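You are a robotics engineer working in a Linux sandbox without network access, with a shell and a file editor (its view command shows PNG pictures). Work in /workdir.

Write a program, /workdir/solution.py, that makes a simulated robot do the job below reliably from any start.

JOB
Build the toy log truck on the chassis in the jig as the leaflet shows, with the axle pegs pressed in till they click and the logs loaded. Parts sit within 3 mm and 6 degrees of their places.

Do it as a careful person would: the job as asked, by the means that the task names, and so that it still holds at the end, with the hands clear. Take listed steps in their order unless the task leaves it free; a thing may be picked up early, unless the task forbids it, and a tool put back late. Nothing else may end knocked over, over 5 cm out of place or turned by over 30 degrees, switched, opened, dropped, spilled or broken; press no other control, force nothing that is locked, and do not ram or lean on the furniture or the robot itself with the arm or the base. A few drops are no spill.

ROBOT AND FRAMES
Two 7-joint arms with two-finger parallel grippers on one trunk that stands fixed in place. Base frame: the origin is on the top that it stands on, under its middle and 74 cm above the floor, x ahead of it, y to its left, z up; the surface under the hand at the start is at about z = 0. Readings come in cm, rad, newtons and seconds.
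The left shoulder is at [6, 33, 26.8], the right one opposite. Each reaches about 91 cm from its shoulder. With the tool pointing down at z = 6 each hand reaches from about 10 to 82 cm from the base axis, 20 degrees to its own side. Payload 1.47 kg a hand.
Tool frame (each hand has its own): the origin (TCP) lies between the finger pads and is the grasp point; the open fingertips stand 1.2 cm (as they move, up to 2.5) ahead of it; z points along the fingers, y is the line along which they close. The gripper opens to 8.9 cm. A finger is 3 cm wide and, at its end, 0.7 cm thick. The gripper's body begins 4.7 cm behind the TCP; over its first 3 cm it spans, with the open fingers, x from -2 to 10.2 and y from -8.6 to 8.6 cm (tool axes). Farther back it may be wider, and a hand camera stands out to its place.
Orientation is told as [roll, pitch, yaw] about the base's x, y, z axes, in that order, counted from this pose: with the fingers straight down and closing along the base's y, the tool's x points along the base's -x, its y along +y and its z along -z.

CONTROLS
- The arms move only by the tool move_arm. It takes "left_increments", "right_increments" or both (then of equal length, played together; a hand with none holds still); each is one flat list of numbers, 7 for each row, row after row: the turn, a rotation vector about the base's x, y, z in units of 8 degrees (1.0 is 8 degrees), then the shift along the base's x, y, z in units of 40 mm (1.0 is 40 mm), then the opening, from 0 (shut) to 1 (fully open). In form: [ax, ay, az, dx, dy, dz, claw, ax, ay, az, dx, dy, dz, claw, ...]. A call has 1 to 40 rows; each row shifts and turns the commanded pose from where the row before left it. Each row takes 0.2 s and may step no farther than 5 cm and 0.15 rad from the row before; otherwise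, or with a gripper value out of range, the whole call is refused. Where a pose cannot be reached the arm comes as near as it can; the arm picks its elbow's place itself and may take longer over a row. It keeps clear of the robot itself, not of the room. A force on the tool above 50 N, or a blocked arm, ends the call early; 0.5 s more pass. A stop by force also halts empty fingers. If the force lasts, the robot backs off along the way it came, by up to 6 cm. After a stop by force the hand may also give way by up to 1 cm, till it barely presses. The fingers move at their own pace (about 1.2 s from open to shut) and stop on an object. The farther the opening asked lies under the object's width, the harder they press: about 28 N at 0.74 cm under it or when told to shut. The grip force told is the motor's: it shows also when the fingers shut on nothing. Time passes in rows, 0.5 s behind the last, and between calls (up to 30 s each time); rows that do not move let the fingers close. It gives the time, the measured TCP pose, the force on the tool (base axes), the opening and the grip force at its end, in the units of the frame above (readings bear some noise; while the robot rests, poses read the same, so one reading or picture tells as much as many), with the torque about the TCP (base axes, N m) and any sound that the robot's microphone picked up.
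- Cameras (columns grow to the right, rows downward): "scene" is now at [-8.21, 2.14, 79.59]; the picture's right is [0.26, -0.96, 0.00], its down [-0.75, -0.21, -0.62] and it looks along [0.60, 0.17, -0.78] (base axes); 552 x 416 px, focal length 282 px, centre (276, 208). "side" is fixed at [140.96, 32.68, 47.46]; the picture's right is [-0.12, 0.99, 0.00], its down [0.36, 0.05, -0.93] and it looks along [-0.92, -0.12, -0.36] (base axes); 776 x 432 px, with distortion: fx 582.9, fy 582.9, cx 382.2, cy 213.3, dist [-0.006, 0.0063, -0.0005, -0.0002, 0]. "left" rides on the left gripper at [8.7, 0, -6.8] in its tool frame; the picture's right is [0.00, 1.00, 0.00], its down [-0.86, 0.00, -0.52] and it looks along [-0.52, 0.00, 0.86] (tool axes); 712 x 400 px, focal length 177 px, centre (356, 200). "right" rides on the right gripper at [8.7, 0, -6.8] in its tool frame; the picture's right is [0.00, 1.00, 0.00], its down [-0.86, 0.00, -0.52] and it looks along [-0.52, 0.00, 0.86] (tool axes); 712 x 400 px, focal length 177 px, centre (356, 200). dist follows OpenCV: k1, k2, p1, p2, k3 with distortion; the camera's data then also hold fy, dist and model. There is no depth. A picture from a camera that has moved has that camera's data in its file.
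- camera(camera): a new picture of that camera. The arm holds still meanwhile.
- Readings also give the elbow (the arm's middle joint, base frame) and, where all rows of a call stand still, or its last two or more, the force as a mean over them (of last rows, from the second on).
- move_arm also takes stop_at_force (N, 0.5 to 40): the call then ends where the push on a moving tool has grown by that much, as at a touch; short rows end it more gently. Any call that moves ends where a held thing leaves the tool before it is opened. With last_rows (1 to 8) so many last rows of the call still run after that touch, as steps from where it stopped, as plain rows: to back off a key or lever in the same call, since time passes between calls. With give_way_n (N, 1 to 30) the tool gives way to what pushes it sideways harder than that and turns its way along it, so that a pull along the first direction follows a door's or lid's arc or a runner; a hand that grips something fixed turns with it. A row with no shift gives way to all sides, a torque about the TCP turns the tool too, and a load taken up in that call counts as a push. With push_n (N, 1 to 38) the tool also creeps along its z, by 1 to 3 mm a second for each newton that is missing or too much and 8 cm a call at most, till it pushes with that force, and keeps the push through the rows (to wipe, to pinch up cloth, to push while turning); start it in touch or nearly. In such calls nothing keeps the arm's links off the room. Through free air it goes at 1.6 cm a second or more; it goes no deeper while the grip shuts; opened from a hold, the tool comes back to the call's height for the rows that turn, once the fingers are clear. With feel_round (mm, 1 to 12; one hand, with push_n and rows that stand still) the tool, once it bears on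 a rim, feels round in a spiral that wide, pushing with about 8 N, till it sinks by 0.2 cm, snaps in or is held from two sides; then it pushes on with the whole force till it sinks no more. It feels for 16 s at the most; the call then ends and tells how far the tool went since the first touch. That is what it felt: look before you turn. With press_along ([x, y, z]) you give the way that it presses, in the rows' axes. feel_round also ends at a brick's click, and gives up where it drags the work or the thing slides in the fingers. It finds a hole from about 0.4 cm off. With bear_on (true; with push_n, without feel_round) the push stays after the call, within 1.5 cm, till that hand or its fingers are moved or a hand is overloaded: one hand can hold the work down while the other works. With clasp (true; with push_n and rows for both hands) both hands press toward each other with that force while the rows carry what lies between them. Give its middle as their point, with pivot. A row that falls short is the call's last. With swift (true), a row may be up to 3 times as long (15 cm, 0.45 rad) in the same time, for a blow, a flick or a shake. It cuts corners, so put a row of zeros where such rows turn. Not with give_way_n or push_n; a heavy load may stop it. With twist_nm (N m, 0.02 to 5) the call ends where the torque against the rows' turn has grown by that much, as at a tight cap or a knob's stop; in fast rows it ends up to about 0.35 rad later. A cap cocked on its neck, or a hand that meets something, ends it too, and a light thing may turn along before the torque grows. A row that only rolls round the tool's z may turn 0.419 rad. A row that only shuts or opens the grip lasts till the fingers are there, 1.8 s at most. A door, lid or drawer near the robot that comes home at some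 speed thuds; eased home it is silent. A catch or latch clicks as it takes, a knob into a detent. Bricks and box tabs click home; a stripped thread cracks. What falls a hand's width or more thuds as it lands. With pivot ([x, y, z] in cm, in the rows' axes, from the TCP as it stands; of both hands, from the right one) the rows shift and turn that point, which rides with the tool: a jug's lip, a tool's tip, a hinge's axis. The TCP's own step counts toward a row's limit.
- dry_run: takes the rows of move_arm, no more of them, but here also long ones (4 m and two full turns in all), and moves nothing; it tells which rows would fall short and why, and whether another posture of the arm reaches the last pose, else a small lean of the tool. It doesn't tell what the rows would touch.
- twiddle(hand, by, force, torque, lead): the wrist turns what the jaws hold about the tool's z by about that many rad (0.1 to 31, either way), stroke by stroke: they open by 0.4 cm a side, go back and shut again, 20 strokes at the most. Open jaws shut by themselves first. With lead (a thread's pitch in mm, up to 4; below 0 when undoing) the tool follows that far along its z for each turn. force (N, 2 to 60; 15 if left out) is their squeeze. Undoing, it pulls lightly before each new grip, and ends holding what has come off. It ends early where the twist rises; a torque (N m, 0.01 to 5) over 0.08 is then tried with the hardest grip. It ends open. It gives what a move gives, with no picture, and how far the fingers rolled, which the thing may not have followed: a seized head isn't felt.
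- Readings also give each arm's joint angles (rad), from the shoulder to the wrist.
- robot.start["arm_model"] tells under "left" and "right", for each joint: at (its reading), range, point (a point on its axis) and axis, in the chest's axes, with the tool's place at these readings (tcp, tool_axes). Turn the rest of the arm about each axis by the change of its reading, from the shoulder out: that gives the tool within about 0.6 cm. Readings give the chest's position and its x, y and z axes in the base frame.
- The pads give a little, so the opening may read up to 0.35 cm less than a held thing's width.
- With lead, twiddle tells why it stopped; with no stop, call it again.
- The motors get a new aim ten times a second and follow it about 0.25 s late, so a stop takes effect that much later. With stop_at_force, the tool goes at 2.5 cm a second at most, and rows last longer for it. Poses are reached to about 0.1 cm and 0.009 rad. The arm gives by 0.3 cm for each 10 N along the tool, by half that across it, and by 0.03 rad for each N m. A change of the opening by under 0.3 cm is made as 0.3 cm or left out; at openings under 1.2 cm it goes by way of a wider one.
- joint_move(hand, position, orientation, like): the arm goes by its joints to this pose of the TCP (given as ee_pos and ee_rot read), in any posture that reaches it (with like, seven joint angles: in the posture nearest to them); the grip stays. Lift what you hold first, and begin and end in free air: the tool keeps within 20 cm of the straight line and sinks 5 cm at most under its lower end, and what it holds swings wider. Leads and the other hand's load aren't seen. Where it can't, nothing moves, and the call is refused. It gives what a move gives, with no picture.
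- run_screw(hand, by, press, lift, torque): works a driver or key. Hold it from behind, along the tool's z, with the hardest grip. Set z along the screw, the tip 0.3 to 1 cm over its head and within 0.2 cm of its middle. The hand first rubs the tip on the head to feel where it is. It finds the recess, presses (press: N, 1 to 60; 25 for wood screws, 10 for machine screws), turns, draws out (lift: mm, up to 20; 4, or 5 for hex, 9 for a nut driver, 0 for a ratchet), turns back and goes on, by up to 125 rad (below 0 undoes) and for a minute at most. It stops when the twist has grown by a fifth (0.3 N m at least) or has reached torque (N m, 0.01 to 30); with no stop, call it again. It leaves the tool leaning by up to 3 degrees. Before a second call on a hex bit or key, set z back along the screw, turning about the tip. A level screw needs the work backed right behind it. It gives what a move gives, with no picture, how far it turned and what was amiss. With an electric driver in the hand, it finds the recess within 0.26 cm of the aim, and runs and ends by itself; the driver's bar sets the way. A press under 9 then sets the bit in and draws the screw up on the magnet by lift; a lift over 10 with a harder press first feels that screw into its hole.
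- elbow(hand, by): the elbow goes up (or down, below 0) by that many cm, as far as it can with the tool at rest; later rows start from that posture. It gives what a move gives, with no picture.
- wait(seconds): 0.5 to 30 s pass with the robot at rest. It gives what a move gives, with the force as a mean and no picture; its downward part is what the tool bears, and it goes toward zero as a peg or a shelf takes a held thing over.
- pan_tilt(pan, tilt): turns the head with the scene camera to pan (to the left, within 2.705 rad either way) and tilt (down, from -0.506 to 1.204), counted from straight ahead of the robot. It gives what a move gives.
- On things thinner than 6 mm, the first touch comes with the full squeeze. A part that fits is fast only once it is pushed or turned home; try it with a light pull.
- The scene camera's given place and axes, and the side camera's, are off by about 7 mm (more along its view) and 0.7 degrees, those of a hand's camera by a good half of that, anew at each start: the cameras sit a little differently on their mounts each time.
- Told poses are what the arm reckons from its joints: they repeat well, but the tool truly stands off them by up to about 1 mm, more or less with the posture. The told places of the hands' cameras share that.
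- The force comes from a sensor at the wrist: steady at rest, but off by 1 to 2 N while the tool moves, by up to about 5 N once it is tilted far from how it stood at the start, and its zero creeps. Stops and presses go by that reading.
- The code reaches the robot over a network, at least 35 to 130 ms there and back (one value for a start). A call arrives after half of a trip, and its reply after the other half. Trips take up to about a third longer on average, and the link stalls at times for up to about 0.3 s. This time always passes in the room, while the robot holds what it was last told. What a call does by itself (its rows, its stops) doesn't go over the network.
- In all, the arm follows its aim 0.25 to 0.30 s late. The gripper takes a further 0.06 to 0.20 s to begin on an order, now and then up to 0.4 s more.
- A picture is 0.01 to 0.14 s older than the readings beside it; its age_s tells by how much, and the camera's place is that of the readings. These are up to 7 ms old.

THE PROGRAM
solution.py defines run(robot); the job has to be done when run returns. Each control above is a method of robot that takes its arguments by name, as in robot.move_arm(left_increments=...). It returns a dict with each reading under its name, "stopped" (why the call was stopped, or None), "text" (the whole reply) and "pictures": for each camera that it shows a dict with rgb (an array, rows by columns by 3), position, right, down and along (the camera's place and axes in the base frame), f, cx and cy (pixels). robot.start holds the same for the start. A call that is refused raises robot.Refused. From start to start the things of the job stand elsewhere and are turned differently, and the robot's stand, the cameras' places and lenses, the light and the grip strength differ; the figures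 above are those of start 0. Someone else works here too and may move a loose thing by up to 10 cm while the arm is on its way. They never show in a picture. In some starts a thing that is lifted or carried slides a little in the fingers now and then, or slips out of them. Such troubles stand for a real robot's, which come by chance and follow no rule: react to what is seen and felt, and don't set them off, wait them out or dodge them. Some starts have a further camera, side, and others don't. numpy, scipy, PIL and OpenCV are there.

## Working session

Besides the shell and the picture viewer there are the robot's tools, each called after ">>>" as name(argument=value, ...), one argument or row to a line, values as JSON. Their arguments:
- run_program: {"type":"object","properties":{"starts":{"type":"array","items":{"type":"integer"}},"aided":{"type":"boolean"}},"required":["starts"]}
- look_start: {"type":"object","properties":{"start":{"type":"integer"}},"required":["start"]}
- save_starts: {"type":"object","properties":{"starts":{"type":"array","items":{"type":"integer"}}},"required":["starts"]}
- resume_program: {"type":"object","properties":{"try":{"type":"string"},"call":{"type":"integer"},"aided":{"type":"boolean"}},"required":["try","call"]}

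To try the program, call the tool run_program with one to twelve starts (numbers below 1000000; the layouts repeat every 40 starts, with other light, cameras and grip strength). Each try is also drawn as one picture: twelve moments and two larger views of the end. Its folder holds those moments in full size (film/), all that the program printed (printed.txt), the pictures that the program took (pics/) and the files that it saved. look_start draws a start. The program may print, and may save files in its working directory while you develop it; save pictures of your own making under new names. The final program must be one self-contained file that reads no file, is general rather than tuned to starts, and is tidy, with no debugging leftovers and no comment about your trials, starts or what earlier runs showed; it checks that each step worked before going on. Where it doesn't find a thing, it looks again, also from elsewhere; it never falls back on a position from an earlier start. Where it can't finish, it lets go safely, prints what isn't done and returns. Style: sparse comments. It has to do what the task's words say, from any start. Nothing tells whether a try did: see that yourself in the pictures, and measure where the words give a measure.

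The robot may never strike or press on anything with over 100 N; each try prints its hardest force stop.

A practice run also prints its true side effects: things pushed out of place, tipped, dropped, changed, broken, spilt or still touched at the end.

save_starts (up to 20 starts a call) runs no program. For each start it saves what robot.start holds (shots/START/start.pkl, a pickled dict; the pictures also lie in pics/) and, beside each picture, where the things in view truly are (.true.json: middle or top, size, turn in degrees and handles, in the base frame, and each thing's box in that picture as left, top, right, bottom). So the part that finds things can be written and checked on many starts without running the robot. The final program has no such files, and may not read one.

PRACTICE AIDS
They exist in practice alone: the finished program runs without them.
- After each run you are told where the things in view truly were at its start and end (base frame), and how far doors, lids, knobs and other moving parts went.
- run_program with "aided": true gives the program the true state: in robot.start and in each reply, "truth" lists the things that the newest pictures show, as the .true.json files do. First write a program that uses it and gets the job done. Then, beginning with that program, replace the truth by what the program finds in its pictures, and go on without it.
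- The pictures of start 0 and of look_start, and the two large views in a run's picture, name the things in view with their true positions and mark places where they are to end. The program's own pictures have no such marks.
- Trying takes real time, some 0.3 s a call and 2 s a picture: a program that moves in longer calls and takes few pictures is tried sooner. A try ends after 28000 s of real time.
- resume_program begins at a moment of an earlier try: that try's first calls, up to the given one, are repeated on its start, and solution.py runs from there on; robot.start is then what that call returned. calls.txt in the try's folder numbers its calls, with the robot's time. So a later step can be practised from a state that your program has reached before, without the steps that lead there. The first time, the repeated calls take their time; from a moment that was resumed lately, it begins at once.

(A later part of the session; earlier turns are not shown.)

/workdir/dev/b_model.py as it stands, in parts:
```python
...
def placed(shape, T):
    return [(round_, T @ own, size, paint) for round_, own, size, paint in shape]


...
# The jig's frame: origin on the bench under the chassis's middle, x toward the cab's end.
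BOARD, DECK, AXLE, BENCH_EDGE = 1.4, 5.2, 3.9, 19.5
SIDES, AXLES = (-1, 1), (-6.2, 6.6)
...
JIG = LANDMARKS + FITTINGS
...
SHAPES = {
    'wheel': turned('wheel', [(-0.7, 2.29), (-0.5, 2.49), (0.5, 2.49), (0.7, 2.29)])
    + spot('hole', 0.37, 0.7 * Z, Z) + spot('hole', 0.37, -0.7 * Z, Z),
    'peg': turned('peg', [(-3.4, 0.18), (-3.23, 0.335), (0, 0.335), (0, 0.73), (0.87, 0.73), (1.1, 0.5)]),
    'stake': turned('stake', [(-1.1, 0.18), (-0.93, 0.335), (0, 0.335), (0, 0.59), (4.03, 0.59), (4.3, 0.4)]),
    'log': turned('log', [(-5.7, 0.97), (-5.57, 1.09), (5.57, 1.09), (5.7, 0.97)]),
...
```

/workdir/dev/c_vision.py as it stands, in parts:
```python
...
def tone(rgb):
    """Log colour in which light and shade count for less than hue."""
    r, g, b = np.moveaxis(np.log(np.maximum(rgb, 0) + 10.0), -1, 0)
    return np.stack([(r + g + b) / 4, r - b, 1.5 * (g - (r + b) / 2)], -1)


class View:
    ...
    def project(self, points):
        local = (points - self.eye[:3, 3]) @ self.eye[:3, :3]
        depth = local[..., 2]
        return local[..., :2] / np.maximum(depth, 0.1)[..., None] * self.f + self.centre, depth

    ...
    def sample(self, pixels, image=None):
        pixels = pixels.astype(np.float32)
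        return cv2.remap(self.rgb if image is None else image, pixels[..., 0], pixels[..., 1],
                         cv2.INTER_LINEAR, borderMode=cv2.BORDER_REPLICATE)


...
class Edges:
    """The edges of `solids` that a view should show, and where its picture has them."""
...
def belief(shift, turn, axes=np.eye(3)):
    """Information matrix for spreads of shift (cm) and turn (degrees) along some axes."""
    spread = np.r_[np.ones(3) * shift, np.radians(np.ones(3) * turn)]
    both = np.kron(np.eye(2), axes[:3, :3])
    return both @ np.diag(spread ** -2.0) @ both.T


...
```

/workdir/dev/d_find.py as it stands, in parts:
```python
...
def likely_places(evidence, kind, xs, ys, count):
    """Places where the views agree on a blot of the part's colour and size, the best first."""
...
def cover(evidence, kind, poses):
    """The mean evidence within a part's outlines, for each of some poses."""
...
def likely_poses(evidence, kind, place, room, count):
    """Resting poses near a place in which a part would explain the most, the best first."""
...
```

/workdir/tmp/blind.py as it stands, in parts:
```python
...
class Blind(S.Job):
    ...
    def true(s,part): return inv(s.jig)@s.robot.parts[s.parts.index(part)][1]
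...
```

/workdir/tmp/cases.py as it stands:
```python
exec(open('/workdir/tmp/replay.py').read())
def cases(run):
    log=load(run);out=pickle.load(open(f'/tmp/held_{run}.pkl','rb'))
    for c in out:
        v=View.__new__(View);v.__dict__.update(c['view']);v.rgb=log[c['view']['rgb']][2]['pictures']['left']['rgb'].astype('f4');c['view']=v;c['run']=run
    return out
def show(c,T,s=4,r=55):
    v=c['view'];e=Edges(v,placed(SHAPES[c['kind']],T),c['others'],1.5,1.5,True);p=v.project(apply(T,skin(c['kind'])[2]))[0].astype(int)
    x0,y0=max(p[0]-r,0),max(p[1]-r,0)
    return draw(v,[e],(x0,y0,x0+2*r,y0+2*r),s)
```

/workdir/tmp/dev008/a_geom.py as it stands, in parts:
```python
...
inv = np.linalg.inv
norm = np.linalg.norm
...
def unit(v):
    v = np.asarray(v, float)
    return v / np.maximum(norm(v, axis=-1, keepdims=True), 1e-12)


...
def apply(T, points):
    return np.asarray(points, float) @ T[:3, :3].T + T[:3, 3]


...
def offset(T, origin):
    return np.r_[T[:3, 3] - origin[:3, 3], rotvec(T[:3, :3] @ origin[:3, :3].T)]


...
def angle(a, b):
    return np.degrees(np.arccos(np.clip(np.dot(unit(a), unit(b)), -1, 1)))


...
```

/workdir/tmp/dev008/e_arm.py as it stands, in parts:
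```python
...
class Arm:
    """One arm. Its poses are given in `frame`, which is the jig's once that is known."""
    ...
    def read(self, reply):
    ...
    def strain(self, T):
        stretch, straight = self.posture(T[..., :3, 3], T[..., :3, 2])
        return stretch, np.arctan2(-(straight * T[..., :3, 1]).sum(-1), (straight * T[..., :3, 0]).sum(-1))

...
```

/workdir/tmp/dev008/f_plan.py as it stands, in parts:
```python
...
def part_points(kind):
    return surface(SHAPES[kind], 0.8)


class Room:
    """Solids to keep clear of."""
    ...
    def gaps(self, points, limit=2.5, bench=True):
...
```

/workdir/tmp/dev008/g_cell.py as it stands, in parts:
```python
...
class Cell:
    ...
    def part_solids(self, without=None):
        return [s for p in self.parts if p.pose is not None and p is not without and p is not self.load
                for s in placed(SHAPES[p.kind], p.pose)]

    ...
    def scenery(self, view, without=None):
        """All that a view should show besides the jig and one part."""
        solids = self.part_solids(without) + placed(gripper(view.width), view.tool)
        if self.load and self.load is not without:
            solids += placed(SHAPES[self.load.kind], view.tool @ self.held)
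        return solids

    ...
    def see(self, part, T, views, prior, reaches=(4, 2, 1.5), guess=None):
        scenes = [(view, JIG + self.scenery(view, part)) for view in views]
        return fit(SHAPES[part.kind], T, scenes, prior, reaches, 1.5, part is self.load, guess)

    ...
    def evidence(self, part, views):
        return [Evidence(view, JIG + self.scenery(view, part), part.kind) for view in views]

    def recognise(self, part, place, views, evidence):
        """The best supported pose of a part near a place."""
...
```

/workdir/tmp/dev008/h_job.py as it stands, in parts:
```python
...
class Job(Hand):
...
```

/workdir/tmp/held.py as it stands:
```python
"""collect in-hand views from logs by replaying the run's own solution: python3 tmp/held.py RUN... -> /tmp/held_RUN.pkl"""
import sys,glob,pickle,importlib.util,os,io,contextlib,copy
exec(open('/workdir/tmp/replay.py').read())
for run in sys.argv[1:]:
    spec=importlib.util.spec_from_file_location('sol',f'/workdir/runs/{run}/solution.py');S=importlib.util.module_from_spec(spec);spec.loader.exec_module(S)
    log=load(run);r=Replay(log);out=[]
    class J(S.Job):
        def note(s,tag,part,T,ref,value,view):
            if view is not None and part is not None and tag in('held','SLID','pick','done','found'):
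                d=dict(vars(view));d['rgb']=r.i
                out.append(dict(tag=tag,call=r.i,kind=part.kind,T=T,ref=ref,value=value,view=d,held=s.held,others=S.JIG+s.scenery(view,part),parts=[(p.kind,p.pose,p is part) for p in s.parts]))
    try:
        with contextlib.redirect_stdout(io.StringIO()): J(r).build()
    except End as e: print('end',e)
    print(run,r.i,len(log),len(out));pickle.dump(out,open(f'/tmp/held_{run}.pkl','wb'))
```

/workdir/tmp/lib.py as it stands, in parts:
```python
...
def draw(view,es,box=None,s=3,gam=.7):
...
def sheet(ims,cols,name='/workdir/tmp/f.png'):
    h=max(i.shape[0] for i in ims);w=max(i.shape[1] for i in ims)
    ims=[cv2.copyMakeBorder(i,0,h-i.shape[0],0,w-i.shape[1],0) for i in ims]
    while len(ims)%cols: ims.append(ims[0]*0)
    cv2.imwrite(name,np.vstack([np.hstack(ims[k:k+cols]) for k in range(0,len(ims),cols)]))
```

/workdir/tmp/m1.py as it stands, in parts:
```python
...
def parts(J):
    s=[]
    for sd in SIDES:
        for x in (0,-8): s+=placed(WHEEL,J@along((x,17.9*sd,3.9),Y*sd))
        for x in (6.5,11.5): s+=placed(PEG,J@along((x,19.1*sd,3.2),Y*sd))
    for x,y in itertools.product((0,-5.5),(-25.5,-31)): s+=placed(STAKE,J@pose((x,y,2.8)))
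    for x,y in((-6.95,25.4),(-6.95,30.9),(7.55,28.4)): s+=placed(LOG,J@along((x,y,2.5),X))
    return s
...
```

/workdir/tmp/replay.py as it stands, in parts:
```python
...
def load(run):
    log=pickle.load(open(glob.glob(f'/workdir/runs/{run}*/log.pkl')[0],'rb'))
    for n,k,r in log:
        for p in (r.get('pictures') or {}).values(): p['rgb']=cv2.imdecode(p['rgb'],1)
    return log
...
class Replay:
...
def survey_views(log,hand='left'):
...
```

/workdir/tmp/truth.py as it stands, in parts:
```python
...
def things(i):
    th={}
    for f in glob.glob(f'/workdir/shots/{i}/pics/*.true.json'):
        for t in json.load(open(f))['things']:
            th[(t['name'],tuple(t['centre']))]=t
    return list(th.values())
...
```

View /workdir/tmp/f.png

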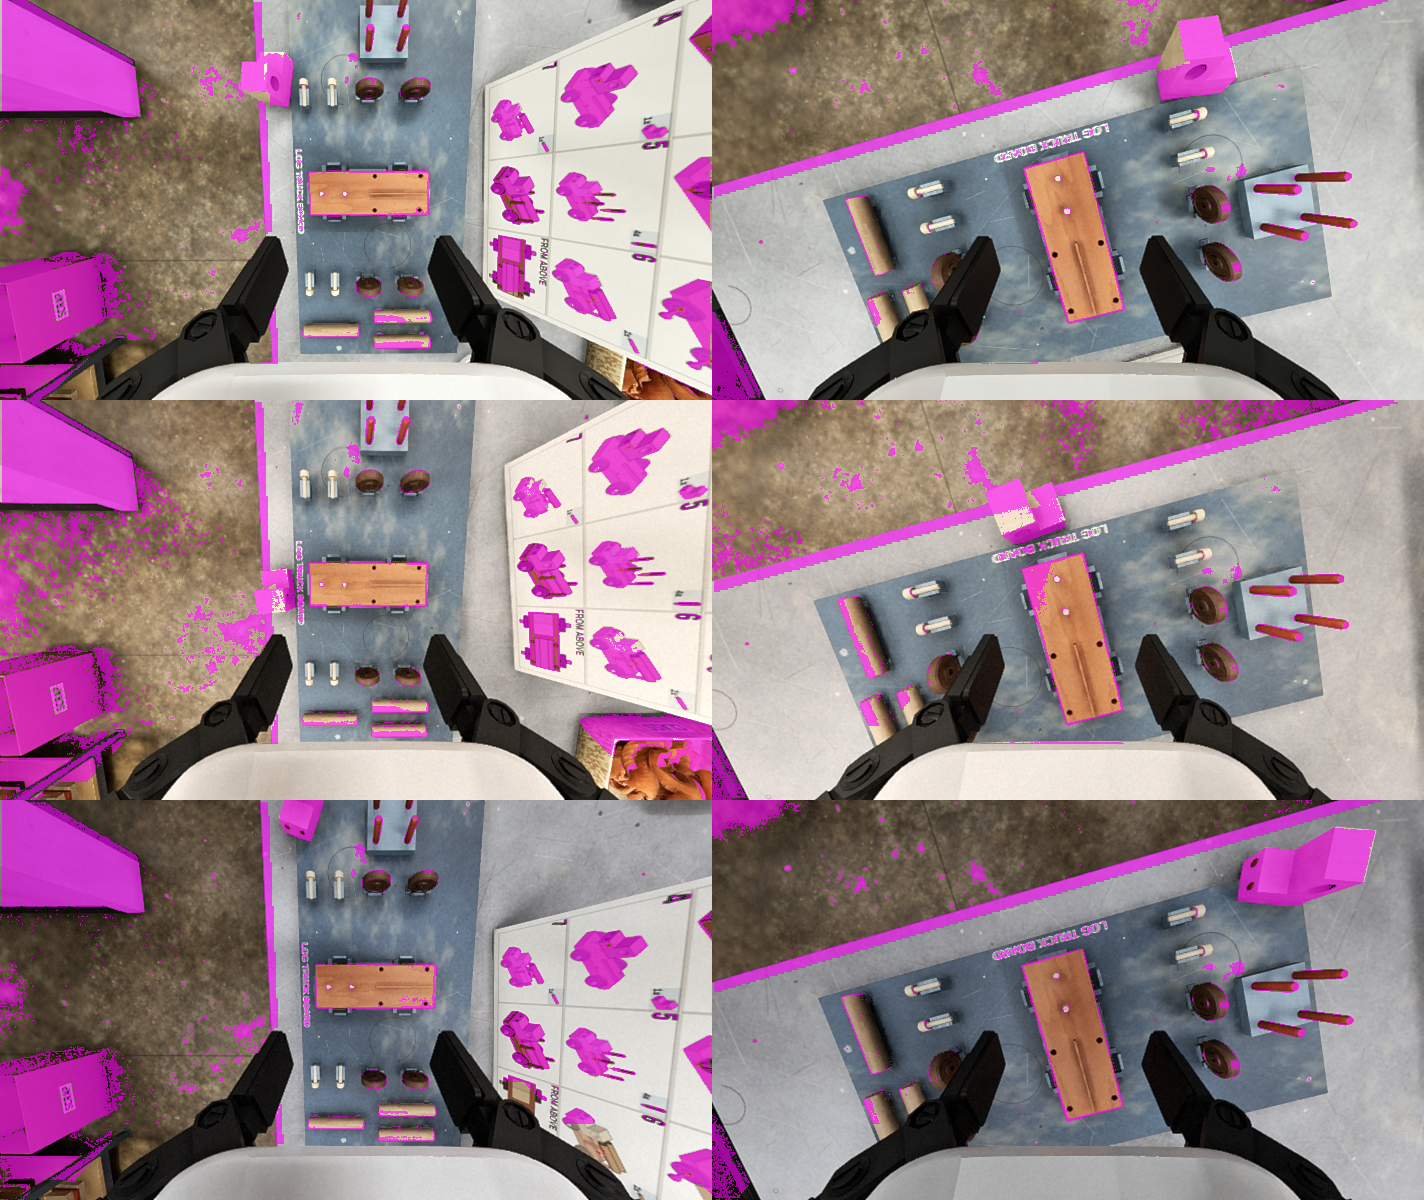

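```bash
cd /workdir && export OMP_NUM_THREADS=1 OPENBLAS_NUM_THREADS=1 && cat > tmp/sv.py <<'E'
"cache survey views: python3 tmp/sv.py RUN... -> /tmp/sv_RUN.pkl"
exec(open('/workdir/tmp/replay.py').read())
for run in sys.argv[1:]:
    log=load(run)[:20];c,vs=survey_views(log)
    pickle.dump((c.jig,c.mount,c.arm.camera,vs),open(f'/tmp/sv_{run}.pkl','wb'))
    v=list(vs.values())[1];xs,ys=np.meshgrid(np.arange(15.5,22,.05),np.arange(-14,30.),indexing='ij')
    t=tone(v.sample(v.project(np.dstack([xs,ys,0*xs]))[0]))[...,0];e=xs[np.diff(t,axis=0).argmin(0),0]
    print(run,np.median(e[:15]).round(2),np.median(e[-15:]).round(2),flush=True)
E
python3 tmp/sv.py 008_start40 008_start43 008_start44 008_start46 & python3 tmp/sv.py 008_start47 008_start51 008_start61 008_start68; wait
```

```text
008_start47 21.4 21.4
008_start40 21.35 21.35
008_start43 21.35 21.35
008_start51 21.4 21.4
008_start44 21.4 21.4
008_start61 21.4 21.4
008_start46 21.4 21.35
008_start68 21.35 21.35
```

```bash
cd /workdir && export OMP_NUM_THREADS=1 OPENBLAS_NUM_THREADS=1 && cat > tmp/ed.py <<'E'
def sub(f,a,b,n=1):
    f='/workdir/dev/'+f;s=open(f).read();assert s.count(a)==n,(f,a,s.count(a));open(f,'w').write(s.replace(a,b))
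E
python3 - <<'E'
exec(open('tmp/ed.py').read())
sub('b_model.py',"3.9, 19.5","3.9, 21.4")
E
cat > tmp/t_find2.py <<'E'
exec(open('/workdir/tmp/replay.py').read())
sys.path.insert(0,'/workdir/tmp');import truth
def cell(run):
    jig,mount,cam,vs=pickle.load(open(f'/tmp/sv_{run}.pkl','rb'));c=Job(Replay(load0(run)));c.jig=c.arm.frame=jig;c.mount=mount;return c,list(vs.values())
def load0(run):
    log=pickle.load(open(f'/workdir/runs/{run}/log.pkl','rb'))[:1]
    for p in log[0][2]['pictures'].values(): p['rgb']=cv2.imdecode(p['rgb'],1)
    return log
if __name__=='__main__':
  ims=[]
  for run in sys.argv[1:]:
    c,views=cell(run);views=views[:5]
    i=int(run.split('start')[1])%40;t=[t for t in truth.things(i) if 'cab' in t['name']][0];true=apply(inv(c.jig),t['centre'])
    part=c.parts[-1];t0=time.time();ev=c.evidence(part,views)
    places=likely_places(ev,'cab',(-22,26),(-42,42),3)
    out=[(p.round(1),*c.recognise(part,p,views,ev)) for p in places]
    print(run,true.round(1),t['tilt'],f'{time.time()-t0:.0f}s',*[f'| {p} {sup:.2f} {apply(T,(0,0,2.9)).round(1)} {angle(T[:3,2],Z):.0f}' for p,T,sup in out if T is not None],flush=True)
    for e in ev[:2]:
        im=e.view.rgb[...,::-1].copy();vv=e.image;im[vv>0.2]=im[vv>.2]*.4+(150,0,150);ims.append(im.astype('u1'))
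  sheet(ims[:4],2)
E
python3 tmp/t_find2.py 008_start40 008_start47 008_start68
```

```text
008_start40 [ 17.6 -20.7   3.5] 15 8s | [ 16.7 -18.6   1.5] 0.30 [ 16.6 -19.1   3.6] 169 | [ 13.1 -17.7   6.9] 0.32 [ 16.5 -19.    3.9] 164 | [-22.  -12.3   6. ] 0.20 [-24.6 -12.5   5. ] 98
008_start47 [17.7  1.2  2.8] 0 8s | [15.8  1.2  1.5] 0.24 [17.2  1.   3.4] 93 | [21.2  4.8  2.4] 0.85 [17.7  1.2  2.9] 1 | [14.   0.3  7.8] 0.22 [17.5  1.1  3. ] 88
008_start68 [ 12.9 -30.9   4.1] 0 8s | [ 13.1 -30.3   1.5] 0.90 [ 12.8 -30.8   4.3] 0 | [ 11.3 -25.8   6. ] 0.90 [ 12.8 -30.8   4.3] 0 | [ 11.3 -36.6   1.5] 0.90 [ 12.8 -30.8   4.3] 0
```

```bash
cd /workdir && export OMP_NUM_THREADS=1 OPENBLAS_NUM_THREADS=1 && cat > tmp/a5.py <<'E'
__name__='x';exec(open('/workdir/tmp/t_find2.py').read())
c,views=cell('008_start40');views=views[:5];part=c.parts[-1];ev=c.evidence(part,views)
room=Room(JIG+c.part_solids(part))
G=likely_poses(ev,'cab',np.array([16.7,-18.6,1.5]),room,40);ims=[]
res=[]
for k,T in enumerate(G):
    S,sup=c.see(part,T,views,belief(0.6,8),(5,3,1.5));res.append((sup,S))
    print(k,apply(T,(0,0,2.9)).round(1),round(angle(T[:3,2],Z)),round(np.degrees(np.arctan2(T[1,0],T[0,0]))),cover(ev,'cab',T[None]).round(3),f'{sup:.2f}',cover(ev,'cab',S[None]).round(3))
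S=max(res,key=lambda r:r[0])[1]
for v in views:
    p=v.project(apply(S,(0,0,2.9)))[0].astype(int);x0,y0=np.maximum(p-60,0)
    if y0<300: ims.append(draw(v,[Edges(v,placed(SHAPES['cab'],S),JIG+c.scenery(v,part),1.5,1.5)],(x0,y0,x0+120,y0+120),3))
sheet(ims,3)
E
python3 tmp/a5.py
```

```text
0 [ 17.6 -19.8   2.9] 178 171 [0.626] 0.30 [0.608]
1 [ 16.6 -19.9   3.4] 163 150 [0.615] 0.12 [0.577]
2 [ 17.2 -20.1   4.1] 97 -125 [0.614] 0.15 [0.573]
3 [ 18.2 -20.4   3.3] 25 -30 [0.614] 0.17 [0.591]
4 [ 17.  -18.5   3.6] 168 117 [0.603] 0.15 [0.568]
5 [ 18.7 -19.4   3.2] 89 0 [0.603] 0.23 [0.598]
6 [ 17.3 -19.9   2.9] 176 145 [0.603] 0.11 [0.593]
7 [ 16.4 -20.    4.3] 99 -158 [0.601] 0.14 [0.561]
8 [ 17.8 -18.9   4.2] 90 91 [0.598] 0.16 [0.542]
9 [ 18.1 -19.4   4.4] 96 41 [0.597] 0.18 [0.564]
10 [ 17.1 -20.5   3.3] 8 -89 [0.596] 0.42 [0.583]
11 [ 17.5 -19.5   4.4] 80 51 [0.586] 0.10 [0.579]
12 [ 19.4 -19.7   3. ] 6 -9 [0.576] 0.27 [0.571]
```

View /workdir/tmp/f.png

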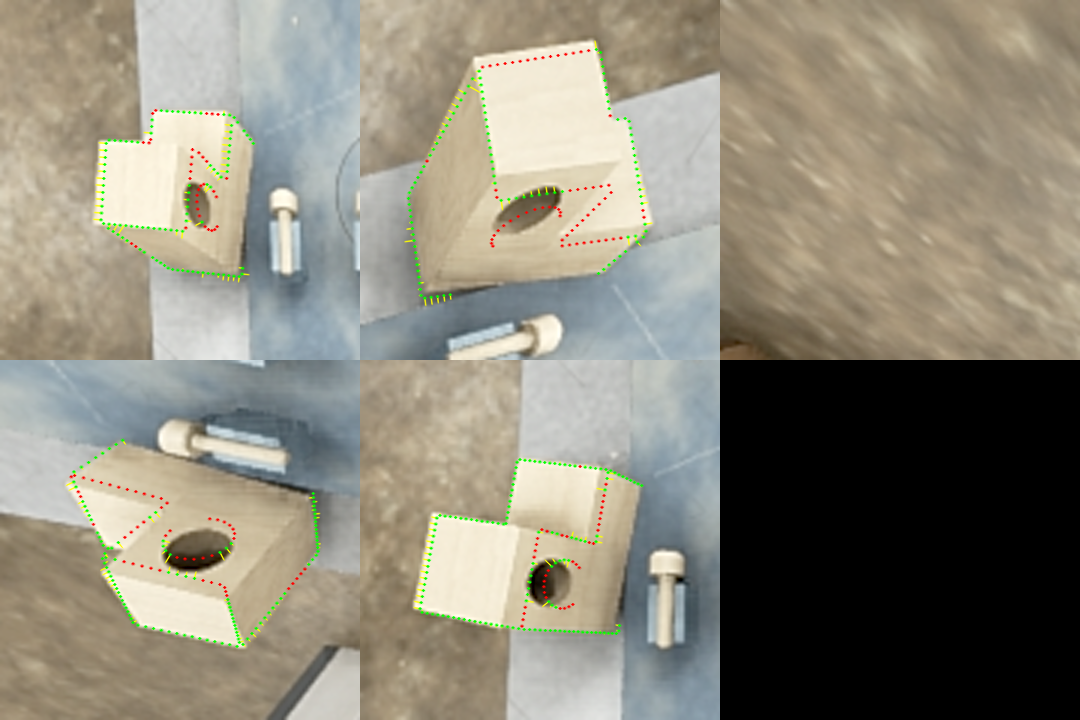

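```bash
cd /workdir && export OMP_NUM_THREADS=1 OPENBLAS_NUM_THREADS=1 && cat > tmp/a5.py <<'E'
__name__='x';exec(open('/workdir/tmp/t_find2.py').read())
c,views=cell('008_start40');views=views[:5];part=c.parts[-1];ev=c.evidence(part,views)
room=Room(JIG+c.part_solids(part))
G=likely_poses(ev,'cab',np.array([16.7,-18.6,1.5]),room,40)
for reaches in ((5,3,1.5),(8,5,3,1.5),(10,10,6,6,3,1.5),(14,8,8,5,3,1.5)):
  t=time.time();res=[c.see(part,T,views,belief(1,15),reaches) for T in G]
  print(reaches,np.array([r[1] for r in res]).round(2),f'{(time.time()-t)/len(G):.2f}')
S,sup=max(res,key=lambda r:r[1]);print(apply(S,(0,0,2.9)),angle(S[:3,2],Z),cover(ev,'cab',S[None]),room.gaps(apply(S,part_points('cab'))).min())
E
python3 tmp/a5.py
```

```text
(5, 3, 1.5) [0.29 0.13 0.15 0.17 0.14 0.24 0.12 0.14 0.14 0.17 0.44 0.1  0.28] 0.08
(8, 5, 3, 1.5) [0.26 0.18 0.18 0.2  0.15 0.22 0.18 0.15 0.13 0.27 0.87 0.13 0.28] 0.11
(10, 10, 6, 6, 3, 1.5) [0.25 0.31 0.16 0.2  0.13 0.23 0.26 0.15 0.18 0.19 0.87 0.18 0.28] 0.16
(14, 8, 8, 5, 3, 1.5) [0.25 0.31 0.27 0.29 0.19 0.23 0.26 0.16 0.17 0.19 0.87 0.2  0.24] 0.16
[ 17.51  -20.615   3.655] 14.425627063071001 [0.58] 0.04733903169505338
```

```bash
cd /workdir && export OMP_NUM_THREADS=1 OPENBLAS_NUM_THREADS=1 && cat > tmp/a6.py <<'E'
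exec(open('/workdir/tmp/replay.py').read())
sys.path.insert(0,'/workdir/dev');import kin0
def dot(a,b): return (a*b).sum(-1,keepdims=True)
for run in sys.argv[1:]:
    log=pickle.load(open(f'/workdir/runs/{run}/log.pkl','rb'))
    for p in log[0][2]['pictures'].values(): p['rgb']=cv2.imdecode(p['rgb'],1)
    arm=Arm(Replay(log),'left');m=log[0][2]['arm_model']['left'];P=np.array(m['point']);A=np.array(m['axis'])
    upper,fore=norm(P[3]-P[1]),norm(P[5]-P[3]);kink=np.radians(angle(-A[4],P[5]-P[3]));kink1=np.radians(angle(-A[2],P[3]-P[1]))
    print(upper,fore,kink,kink1,arm.crank,arm.length)
    last=None
    for i,(n,k,r) in enumerate(log):
        if n=='camera' or 'left_ee_pos' not in r: continue
        arm.read(r);T=arm.told;axis=T[:3,2];hub=T[:3,3]-arm.length*axis-arm.shoulder
        level=unit(hub*(1,1,0));crank=unit(level-axis*dot(level,axis))
        out=[]
        for it in range(4):
            wrist=hub-arm.crank*crank;reach=norm(wrist);u=wrist/reach;up=unit(Z-u*u[2])
            dip=np.arccos(np.clip((fore**2+reach**2-upper**2)/(2*fore*reach),-1,1))+kink
            f=u*np.cos(dip)-up*np.sin(dip);side=np.cross(up,u);under=np.cross(side,f)
            if it==0: bend=np.arctan2(axis@under,axis@f);sway=np.arcsin(axis@side)
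            crank=unit(crank+np.sign(bend)*unit(f-axis*dot(f,axis)))
        q=np.array(r['left_joint angles'])
        key=(round(bend,1),round(sway,1))
        if key!=last and (bend<.45 or i%25==0): print(i,T[:3,3].round(),f'bend {bend:.2f} sway {sway:.2f} tw {arm.strain(T)[1]:.2f} true tw {np.arctan2(-crank@T[:3,1],crank@T[:3,0]):.2f}',q.round(2))
        last=key
E
python3 tmp/a6.py 008_start44 | cut -c1-140; grep TAKE runs/008_start44/notes.txt | tail -8 | cut -c1-150
```

```text
29.769014091837168 35.123440890664455 0.2226687387360141 0.17724575280839427 7.5923416045847185 24.687597999999998
0 [36. 29. 33.] bend 1.44 sway 0.00 tw 3.00 true tw 3.00 [ 0.87 -0.71 -0.51  2.28 -0.32  1.51 -2.65]
11 [62. 13. 18.] bend 0.24 sway -0.30 tw 0.67 true tw 1.13 [-0.84  0.5   1.15  2.14 -0.41  0.28 -0.28]
15 [55.  8. 13.] bend 0.37 sway -0.06 tw 0.20 true tw 0.30 [-0.46  0.35  0.91  2.2  -0.48  0.42  0.16]
25 [44. 10. 12.] bend 0.78 sway -0.00 tw -1.34 true tw -1.34 [-0.04  0.08  0.59  2.29 -0.06  0.78  1.38]
72 [45. 21.  6.] bend 0.43 sway 0.25 tw 0.32 true tw -0.04 [-0.34  0.1   0.69  2.52 -0.63  0.53  0.12]
76 [45. 21.  6.] bend 0.41 sway 0.25 tw 0.32 true tw -0.06 [-0.33  0.13  0.68  2.52 -0.68  0.52  0.16]
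164 [58.  9.  6.] bend 0.38 sway -0.10 tw 0.41 true tw 0.58 [ 0.04  0.47  0.37  2.08 -0.14  0.39 -0.3 ]
166 [57. 10.  6.] bend 0.34 sway -0.11 tw 0.42 true tw 0.62 [ 0.02  0.44  0.38  2.13 -0.13  0.35 -0.32]
175 [55. 12. 10.] bend 0.44 sway -0.11 tw 0.44 true tw 0.59 [-0.08  0.28  0.47  2.2  -0.03  0.44 -0.4 ]
208 [64. 21.  6.] bend 0.45 sway -0.16 tw 0.65 true tw 0.87 [-0.2   0.55  0.4   1.95 -0.09  0.45 -0.58]
250 [57. 25. 16.] bend 0.94 sway -0.01 tw 0.63 true tw 0.63 [-0.01  0.23  0.18  1.97 -0.04  0.94 -0.6 ]
256 [51. 23. 12.] bend 0.42 sway -0.02 tw 0.06 true tw 0.08 [ 0.1  -0.02  0.12  2.48  0.04  0.42 -0.09]
260 [51. 23. 10.] bend 0.35 sway -0.01 tw 0.06 true tw 0.08 [ 0.1   0.06  0.12  2.49  0.02  0.35 -0.07]
262 [51. 23. 10.] bend 0.35 sway -0.01 tw 0.06 true tw 0.08 [ 0.1   0.05  0.12  2.49  0.02  0.35 -0.07]
271 [45. 17. 12.] bend 0.41 sway 0.04 tw -0.14 true tw -0.19 [ 0.22 -0.13  0.16  2.61 -0.04  0.41  0.16]
292 [62. 13. 18.] bend 0.25 sway -0.30 tw 0.67 true tw 1.14 [-0.27  0.26  0.6   2.13  0.49  0.3  -0.94]
294 [49. 16. 13.] bend 0.30 sway 0.00 tw -0.00 true tw -0.00 [-0.2  -0.04  0.59  2.53  0.06  0.3  -0.04]
300 [42. 31. 26.] bend 0.83 sway -0.10 tw 0.33 true tw 0.36 [-0.24 -0.67  0.23  2.63  0.34  0.87 -0.53]
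309 [43. 18. 12.] bend -0.57 sway -0.13 tw 0.37 true tw -0.07 [-0.25 -0.23  0.72  2.7   2.4   0.23 -2.35]
314 [43. 19.  9.] bend -0.68 sway -0.14 tw 0.37 true tw -0.00 [-0.38 -0.11  0.8   2.66  2.58  0.24 -2.62]
318 [43. 18. 14.] bend -0.39 sway -0.13 tw 0.36 true tw -0.24 [-0.11 -0.3   0.63  2.72  2.14  0.17 -2.05]
320 [75. -0. 12.] bend 0.44 sway -0.05 tw 0.11 true tw 0.16 [ 0.67  0.87 -0.33  1.32  0.53  0.5  -0.4 ]
325 [55. 19. 12.] bend 0.01 sway 0.01 tw -0.02 true tw 0.29 [ 0.96  0.11 -0.6   2.51  0.44  0.03 -0.33]
327 [55. 19. 13.] bend 0.18 sway 0.01 tw -0.03 true tw -0.07 [ 1.19  0.12 -0.87  2.44  0.3   0.19 -0.2 ]
329 [55. 19. 12.] bend 0.15 sway 0.01 tw -0.03 true tw -0.07 [ 1.14  0.15 -0.81  2.44  0.39  0.17 -0.27]
336 [55. 19. 16.] bend 0.26 sway 0.01 tw -0.02 true tw -0.03 [ 1.27  0.04 -0.98  2.42  0.08  0.26 -0.04]
342 [49. 14. 12.] bend 0.42 sway -0.03 tw 0.12 true tw 0.17 [ 1.21  0.04 -0.79  2.44  0.13  0.42 -0.21]
350 [49. 14. 14.] bend 0.51 sway -0.03 tw 0.12 true tw 0.16 [ 1.2  -0.03 -0.78  2.41  0.01  0.51 -0.12]
371 [49. 19. 10.] bend 0.37 sway -0.13 tw -1.00 true tw -0.79 [ 0.96  0.06 -0.66  2.48  0.41  0.4   0.73]
396 [62. 13. 18.] bend 0.23 sway -0.31 tw 0.67 true tw 1.16 [ 0.31  0.22  0.    2.1   0.8   0.37 -1.16]
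398 [62. 13. 25.] bend 0.42 sway -0.30 tw 0.67 true tw 0.95 [ 0.33  0.1  -0.04  2.06  0.61  0.51 -0.96]
[251 325s] TAKE stake [  0.  -25.5   2.7] px 0.00 depth 1.15 head -75 lean 15 roll 0 st 0.90 tw 7 cost 0.5 w 1.18 room 1.6
[265 343s] TAKE stake [ -5.5 -25.5   2.7] px 0.00 depth 1.15 head -75 lean 15 roll 0 st 0.87 tw 2 cost 0.5 w 1.18 room 1.6
[303 406s] TAKE stake [-5.1   2.79  5.85] px 1.20 depth 0.45 head -71 lean -33 roll 0 st 0.84 tw 7 cost 8.8 w 1.18 room 1.6
[319 430s] TAKE stake [  0.  -31.    2.7] px 0.00 depth 1.15 head -75 lean 30 roll 0 st 0.89 tw 6 cost 2.0 w 1.18 room 1.6
[337 453s] TAKE stake [ -5.5 -31.    2.7] px 0.60 depth 1.15 head -75 lean 15 roll 0 st 0.94 tw 1 cost 2.0 w 1.18 room 1.6
[351 471s] TAKE log [-6.95 25.4   2.5 ] px 0.00 depth 0.45 head 0 lean 0 roll 0 st 0.27 tw -41 cost 2.7 w 2.18 room 1.6
[363 490s] TAKE log [-6.95 30.9   2.5 ] px 0.00 depth 0.45 head -0 lean 0 roll -0 st 0.22 tw -30 cost 5.8 w 2.18 room 1.6
[375 509s] TAKE log [ 7.52 28.4   2.5 ] px 0.00 depth 0.45 head 0 lean 0 roll 0 st 0.44 tw -22 cost 1.7 w 2.18 room 1.6
```

```bash
cd /workdir && export OMP_NUM_THREADS=1 OPENBLAS_NUM_THREADS=1 && python3 - <<'E'
import pickle,numpy as np
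np.set_printoptions(precision=2,suppress=True,linewidth=200)
log=pickle.load(open('/workdir/runs/008_start68/log.pkl','rb'))
for i in list(range(351,358))+list(range(359,365)):
    n,k,r=log[i]
    if n!='camera': print(i,n,len(k.get('left_increments',[]))//7,k.get('stop_at_force'),r['t'],r['left_ee_pos'],r['left_force'],r['left_width'],r['left_grasp_force'],(r['stopped'] or '')[:60])
E
for d in runs/008_start*; do echo $d; grep -E " (insert|held) (wheel|cab)" $d/notes.txt | sed 's/  */ /g; s/\[ /[/g; s/ jig.*//; s/ w .*//' | awk '{ if ($3=="held") h=$0; else print }' | cut -d' ' -f4- | head -12; done 2>/dev/null | cut -c1-90 | head -70
```

```text
351 move_arm 2 10 475.3 [54.3, 7.79, 4.21] [0.2, 0.1, 0.0] 2.84 0.0 
352 move_arm 1 None 476.7 [54.3, 7.77, 4.22] [0.2, 0.3, 0.1] 1.16 22.9 
353 move_arm 25 None 482.4 [61.33, 12.22, 5.71] [0.3, 0.3, 0.2] 1.16 22.3 
354 move_arm 6 4 484.4 [61.37, 12.28, 4.26] [-0.4, 0.1, 1.0] 1.16 22.2 stopped in row 6 (left hand): the force on the tool changed 
355 move_arm 1 None 485.3 [61.37, 12.28, 4.26] [-0.2, 0.3, 1.0] 1.16 23.3 
356 move_arm 1 None 486.3 [61.37, 12.28, 4.25] [-0.1, 0.2, 0.5] 1.97 0.0 
357 move_arm 2 None 488.1 [61.34, 12.24, 9.13] [0.1, -0.1, -0.1] 1.97 0.1 
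360 move_arm 8 None 494.6 [55.21, 25.16, 13.56] [-15.5, 2.5, 31.9] 2.44 14.8 
362 move_arm 9 None 495.9 [54.92, 25.07, 17.39] [0.3, 0.1, -0.2] 2.0 0.1 stopped in row 2 (left hand): the held thing left the tool; 
363 move_arm 8 None 498.9 [49.33, 8.72, 25.79] [0.1, 0.0, 0.1] 2.0 0.1 
runs/008_start40
wheel [0.04 0. 0.4 ] [-0. -0.1 -0.1] 0.40 F [-0.4 0.2 4.2]
wheel [-0.03 -0.09 -0.03] [0.4 -0.1 0.4] -0.03 F [-1.1 1.6 4.3]
wheel [-0.01 -0.03 -0.04] [0.4 -0.2 0.4] -0.05 F [-1.6 1. 6.1]
wheel [0.03 0.04 0.45] [0.2 0. 0.1] 0.46 F [-0.4 0.4 2.8]
wheel [0.02 -0.06 -0.04] [0.2 0. 0.1] -0.03 F [-2.5 2. 8.6]
wheel [-0.01 0.02 -0.05] [0.2 0.1 0.1] -0.05 F [-2.6 2.1 6.1]
runs/008_start43
runs/008_start44
wheel [0.02 -0.01 0.02] [-0.3 -0.3 0.1] 0.02 F [0.2 1.4 5. ]
wheel [0.01 -0.03 0.43] [-0.2 -0.1 0.1] 0.44 F [-0.9 -0.2 4.8]
wheel [0.02 -0.16 -0.01] [-0. 0.3 -0.1] -0.01 F [-1. 0.1 3.4]
wheel [-0.03 -0.03 -0.02] [0.2 0. 0.2] -0.01 F [-0.1 1.8 3.1]
wheel [-0.03 -0.06 -0.04] [-0.1 0.2 -0.3] -0.05 F [-1.3 0.3 4.1]
cab [-0.01 -0.11 0.01] [-0.3 -0.1 0.2] 0.00 F [-4.2 1.5 7.4]
runs/008_start46
wheel [0. 0. -0.] [-0. -0. 0.] -0.00 F [-0.2 1.3 4.6]
wheel [-0. -0.02 -0.03] [-0.2 0.1 -0. ] -0.03 F [-0.6 0.5 4.4]
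wheel [0.04 -0.02 0.47] [0. 0.1 0.1] 0.47 F [1.3 1.1 2.8]
wheel [0.06 -0.11 0.48] [-0.2 -0.4 0.2] 0.48 F [1.8 0.5 2.9]
wheel [-0.01 0.06 -0.01] [-0.1 -0.1 -0. ] -0.01 F [-0.6 1.2 3.3]
wheel [-0.03 -0.06 -0.02] [0.1 0.2 0.1] -0.02 F [-0.2 0.2 3.7]
cab [-0.04 -0.08 1.26] [-0.1 -0.2 -0.1] 1.25 F [-1.9 0.4 6.3]
cab [0. -0.02 1.21] [0.5 -0.3 0.2] 1.20 F [-1.8 5.1 8.5]
cab [-0.03 0.11 1.1 ] [0.1 -0.1 0.1] 1.09 F [-4.4 5.1 6.3]
cab [0.14 -0.08 1.23] [-0.2 -0.2 -0.3] 1.22 F [-1.6 3.6 7.6]
cab [-0.07 0.02 0.05] [0.1 -0.1 0.3] 0.05 F [-1.3 7.8 6.3]
runs/008_start47
wheel [0.01 -0.02 0.4 ] [-0.1 -0.3 0.1] 0.40 F [0.5 0.4 5.8]
wheel [-0.05 -0.13 -0.05] [-0. -0.1 0.1] -0.05 F [-0.8 0.6 4.5]
wheel [0.04 -0.02 0.43] [-0.1 -0.2 -0.4] 0.44 F [-0.2 -1.6 4.9]
wheel [-0.01 -0.1 -0.02] [0.3 0.5 0.2] -0.03 F [-1.5 1.3 6.5]
wheel [-0.01 -0.02 0.38] [-0.4 -0.1 -0.1] 0.37 F [-1.1 0.9 7.4]
wheel [-0.01 -0.07 0.41] [-0.2 -0.2 -0.1] 0.41 F [-2.2 2.2 6.9]
wheel [0.05 0.07 0.38] [-0.2 -0.2 -0.1] 0.37 F [-1.6 0.9 7. ]
wheel [0.11 0. -0.03] [-0. 0.2 0.2] -0.03 F [-2.6 1.9 7. ]
wheel [0.02 -0.01 -0.08] [-0. 0.4 -0.1] -0.08 F [-2.4 0.6 7. ]
runs/008_start51
wheel [-0.03 -0.07 -0.01] [-0.5 0.1 0.1] 0.00 F [-1.6 -1.1 6.1]
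wheel [0.03 -0.01 -0.04] [-0.2 0. -0.1] -0.04 F [-2. -0.4 5.2]
wheel [0.08 -0.07 0.36] [0. 0.2 -0.1] 0.37 F [-0.8 0.9 6.5]
wheel [0.05 -0.1 0.42] [-0.5 -0. 0.2] 0.41 F [0.3 2.5 7.4]
wheel [0.02 0.03 -0.08] [-0.3 -0.1 0.1] -0.08 F [-1.8 1.7 7.9]
wheel [-0.03 -0.03 -0.04] [0.1 0.2 -0.2] -0.04 F [-0.8 0.9 4.3]
cab [0.07 -0.04 1.28] [-0.2 -0.3 -0. ] 1.27 F [-0.9 3.2 9.6]
cab [-0.11 -0.1 1.11] [0.5 0.1 0.1] 1.12 F [-4.1 2.5 6.1]
cab [0.06 0.02 1.27] [-0.4 -0. 0.1] 1.27 F [-0.6 0.7 6.9]
cab [0.14 -0.11 1.28] [-0.2 -0.1 -0.1] 1.28 F [-2.1 2.3 7.6]
cab [-0.15 -0.02 0.06] [0.1 0.1 -0.2] 0.06 F [-4.8 3.4 6.7]
runs/008_start61
wheel [0.04 0. -0.01] [0.2 -0.1 0. ] -0.02 F [0.2 1.5 6.4]
wheel [0.04 -0.03 -0.06] [0. 0.1 0.1] -0.06 F [-1. -0.7 3.9]
wheel [-0. -0.06 -0.06] [0.1 0.1 -0.3] -0.06 F [-2. 0.4 4.4]
wheel [0.05 -0.03 0.4 ] [-0.2 0.1 0.3] 0.40 F [-0.2 -0.6 5.7]
wheel [0.06 -0.09 0.38] [-0.2 -0.3 -0.3] 0.38 F [-0. 0.4 3.6]
wheel [0.03 0.05 0.37] [-0. -0.2 0.3] 0.37 F [-1.4 1.1 5.8]
wheel [0.1 0.03 -0.04] [0.3 0.1 -0.2] -0.03 F [-1.4 2. 5.1]
cab [0.06 -0.03 1.2 ] [-0.1 0.1 0.1] 1.20 F [-1. -0.1 7.6]
cab [0.01 -0.13 1.16] [0.3 0. -0. ] 1.16 F [-3.3 0.3 8.4]
cab [0. 0.08 -0.01] [0.2 -0. -0.1] -0.01 F [-3.3 2.5 8.5]
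runs/008_start68
wheel [0.02 -0.01 -0.01] [-0.1 -0.2 0. ] -0.01 F [-0.3 1.1 6.1]
wheel [0.01 -0.02 -0.04] [-0.3 0. 0.1] -0.03 F [0.6 -2. 3.4]
wheel [-0. -0.04 -0.03] [-0.3 -0.1 0. ] -0.04 F [0.1 0.1 7.9]
wheel [0.01 -0.07 0.43] [-0. 0.1 0.1] 0.43 F [-1.3 1.7 6.8]
wheel [0.01 -0.11 0.49] [0. -0. 0.] 0.49 F [-0.8 0.9 3.3]
wheel [0.02 0.1 -0.05] [-0.1 -0. -0.3] -0.05 F [-2.1 -2.3 5.3]
cab [-0. -0.04 1.05] [-0.4 -0.1 0.1] 1.03 F [-2.8 4. 10. ]
cab [0. -0.04 0.12] [0.1 0.1 -0. ] 0.13 F [-1.4 5.5 6.5]
```

```bash
cd /workdir && export OMP_NUM_THREADS=1 OPENBLAS_NUM_THREADS=1
(python3 tmp/held.py 008_start61 > /dev/null 2>&1 &) ; cat > tmp/a7.py <<'E'
exec(open('/workdir/tmp/cases.py').read())
ims=[]
for run in ('008_start44','008_start46','008_start68','008_start51'):
    cs=cases(run)
    for a,b in zip(cs,cs[1:]):
        if b['tag']=='SLID' and len(ims)<16:
            tool=b['view'].tool;d=offset(inv(tool)@b['T'],inv(tool)@b['ref'])
            print(run,b['call'],b['kind'],f"{a['value']:.2f} -> {b['value']:.2f}",d[:3].round(2),np.degrees(d[3:]).round(1),'lean',round(angle(tool[:3,2],-Z)))
            ims+=[show(a,a['ref'],4,42),show(b,b['T'],4,42)]
sheet(ims,4)
E
python3 tmp/a7.py
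```

```text
008_start44 272 stake 0.54 -> 0.70 [-0.47  0.01  0.63] [0.1 5.5 0. ] lean 15
008_start44 274 stake 0.58 -> 0.71 [-0.36 -0.01  0.43] [-0.3  2.1 -0. ] lean 9
008_start44 326 stake 0.59 -> 0.80 [-0.78 -0.    0.92] [-0.   4.4 -0. ] lean 30
008_start46 288 stake 0.44 -> 0.67 [-0.47 -0.    0.58] [-0.   4.3 -0. ] lean 14
008_start46 299 stake 0.37 -> 0.66 [-0.42 -0.    0.3 ] [ 0.1 -1.5  0. ] lean 11
008_start46 301 stake 0.61 -> 0.74 [-0.37  0.    0.5 ] [0.  3.3 0. ] lean 13
008_start68 264 stake 0.35 -> 0.45 [ 0.03  0.   -0.04] [-0.1 15.3  0. ] lean 15
008_start68 266 stake 0.49 -> 0.65 [-0.29 -0.01  0.29] [ -0.2 -10.2  -0. ] lean 0
```

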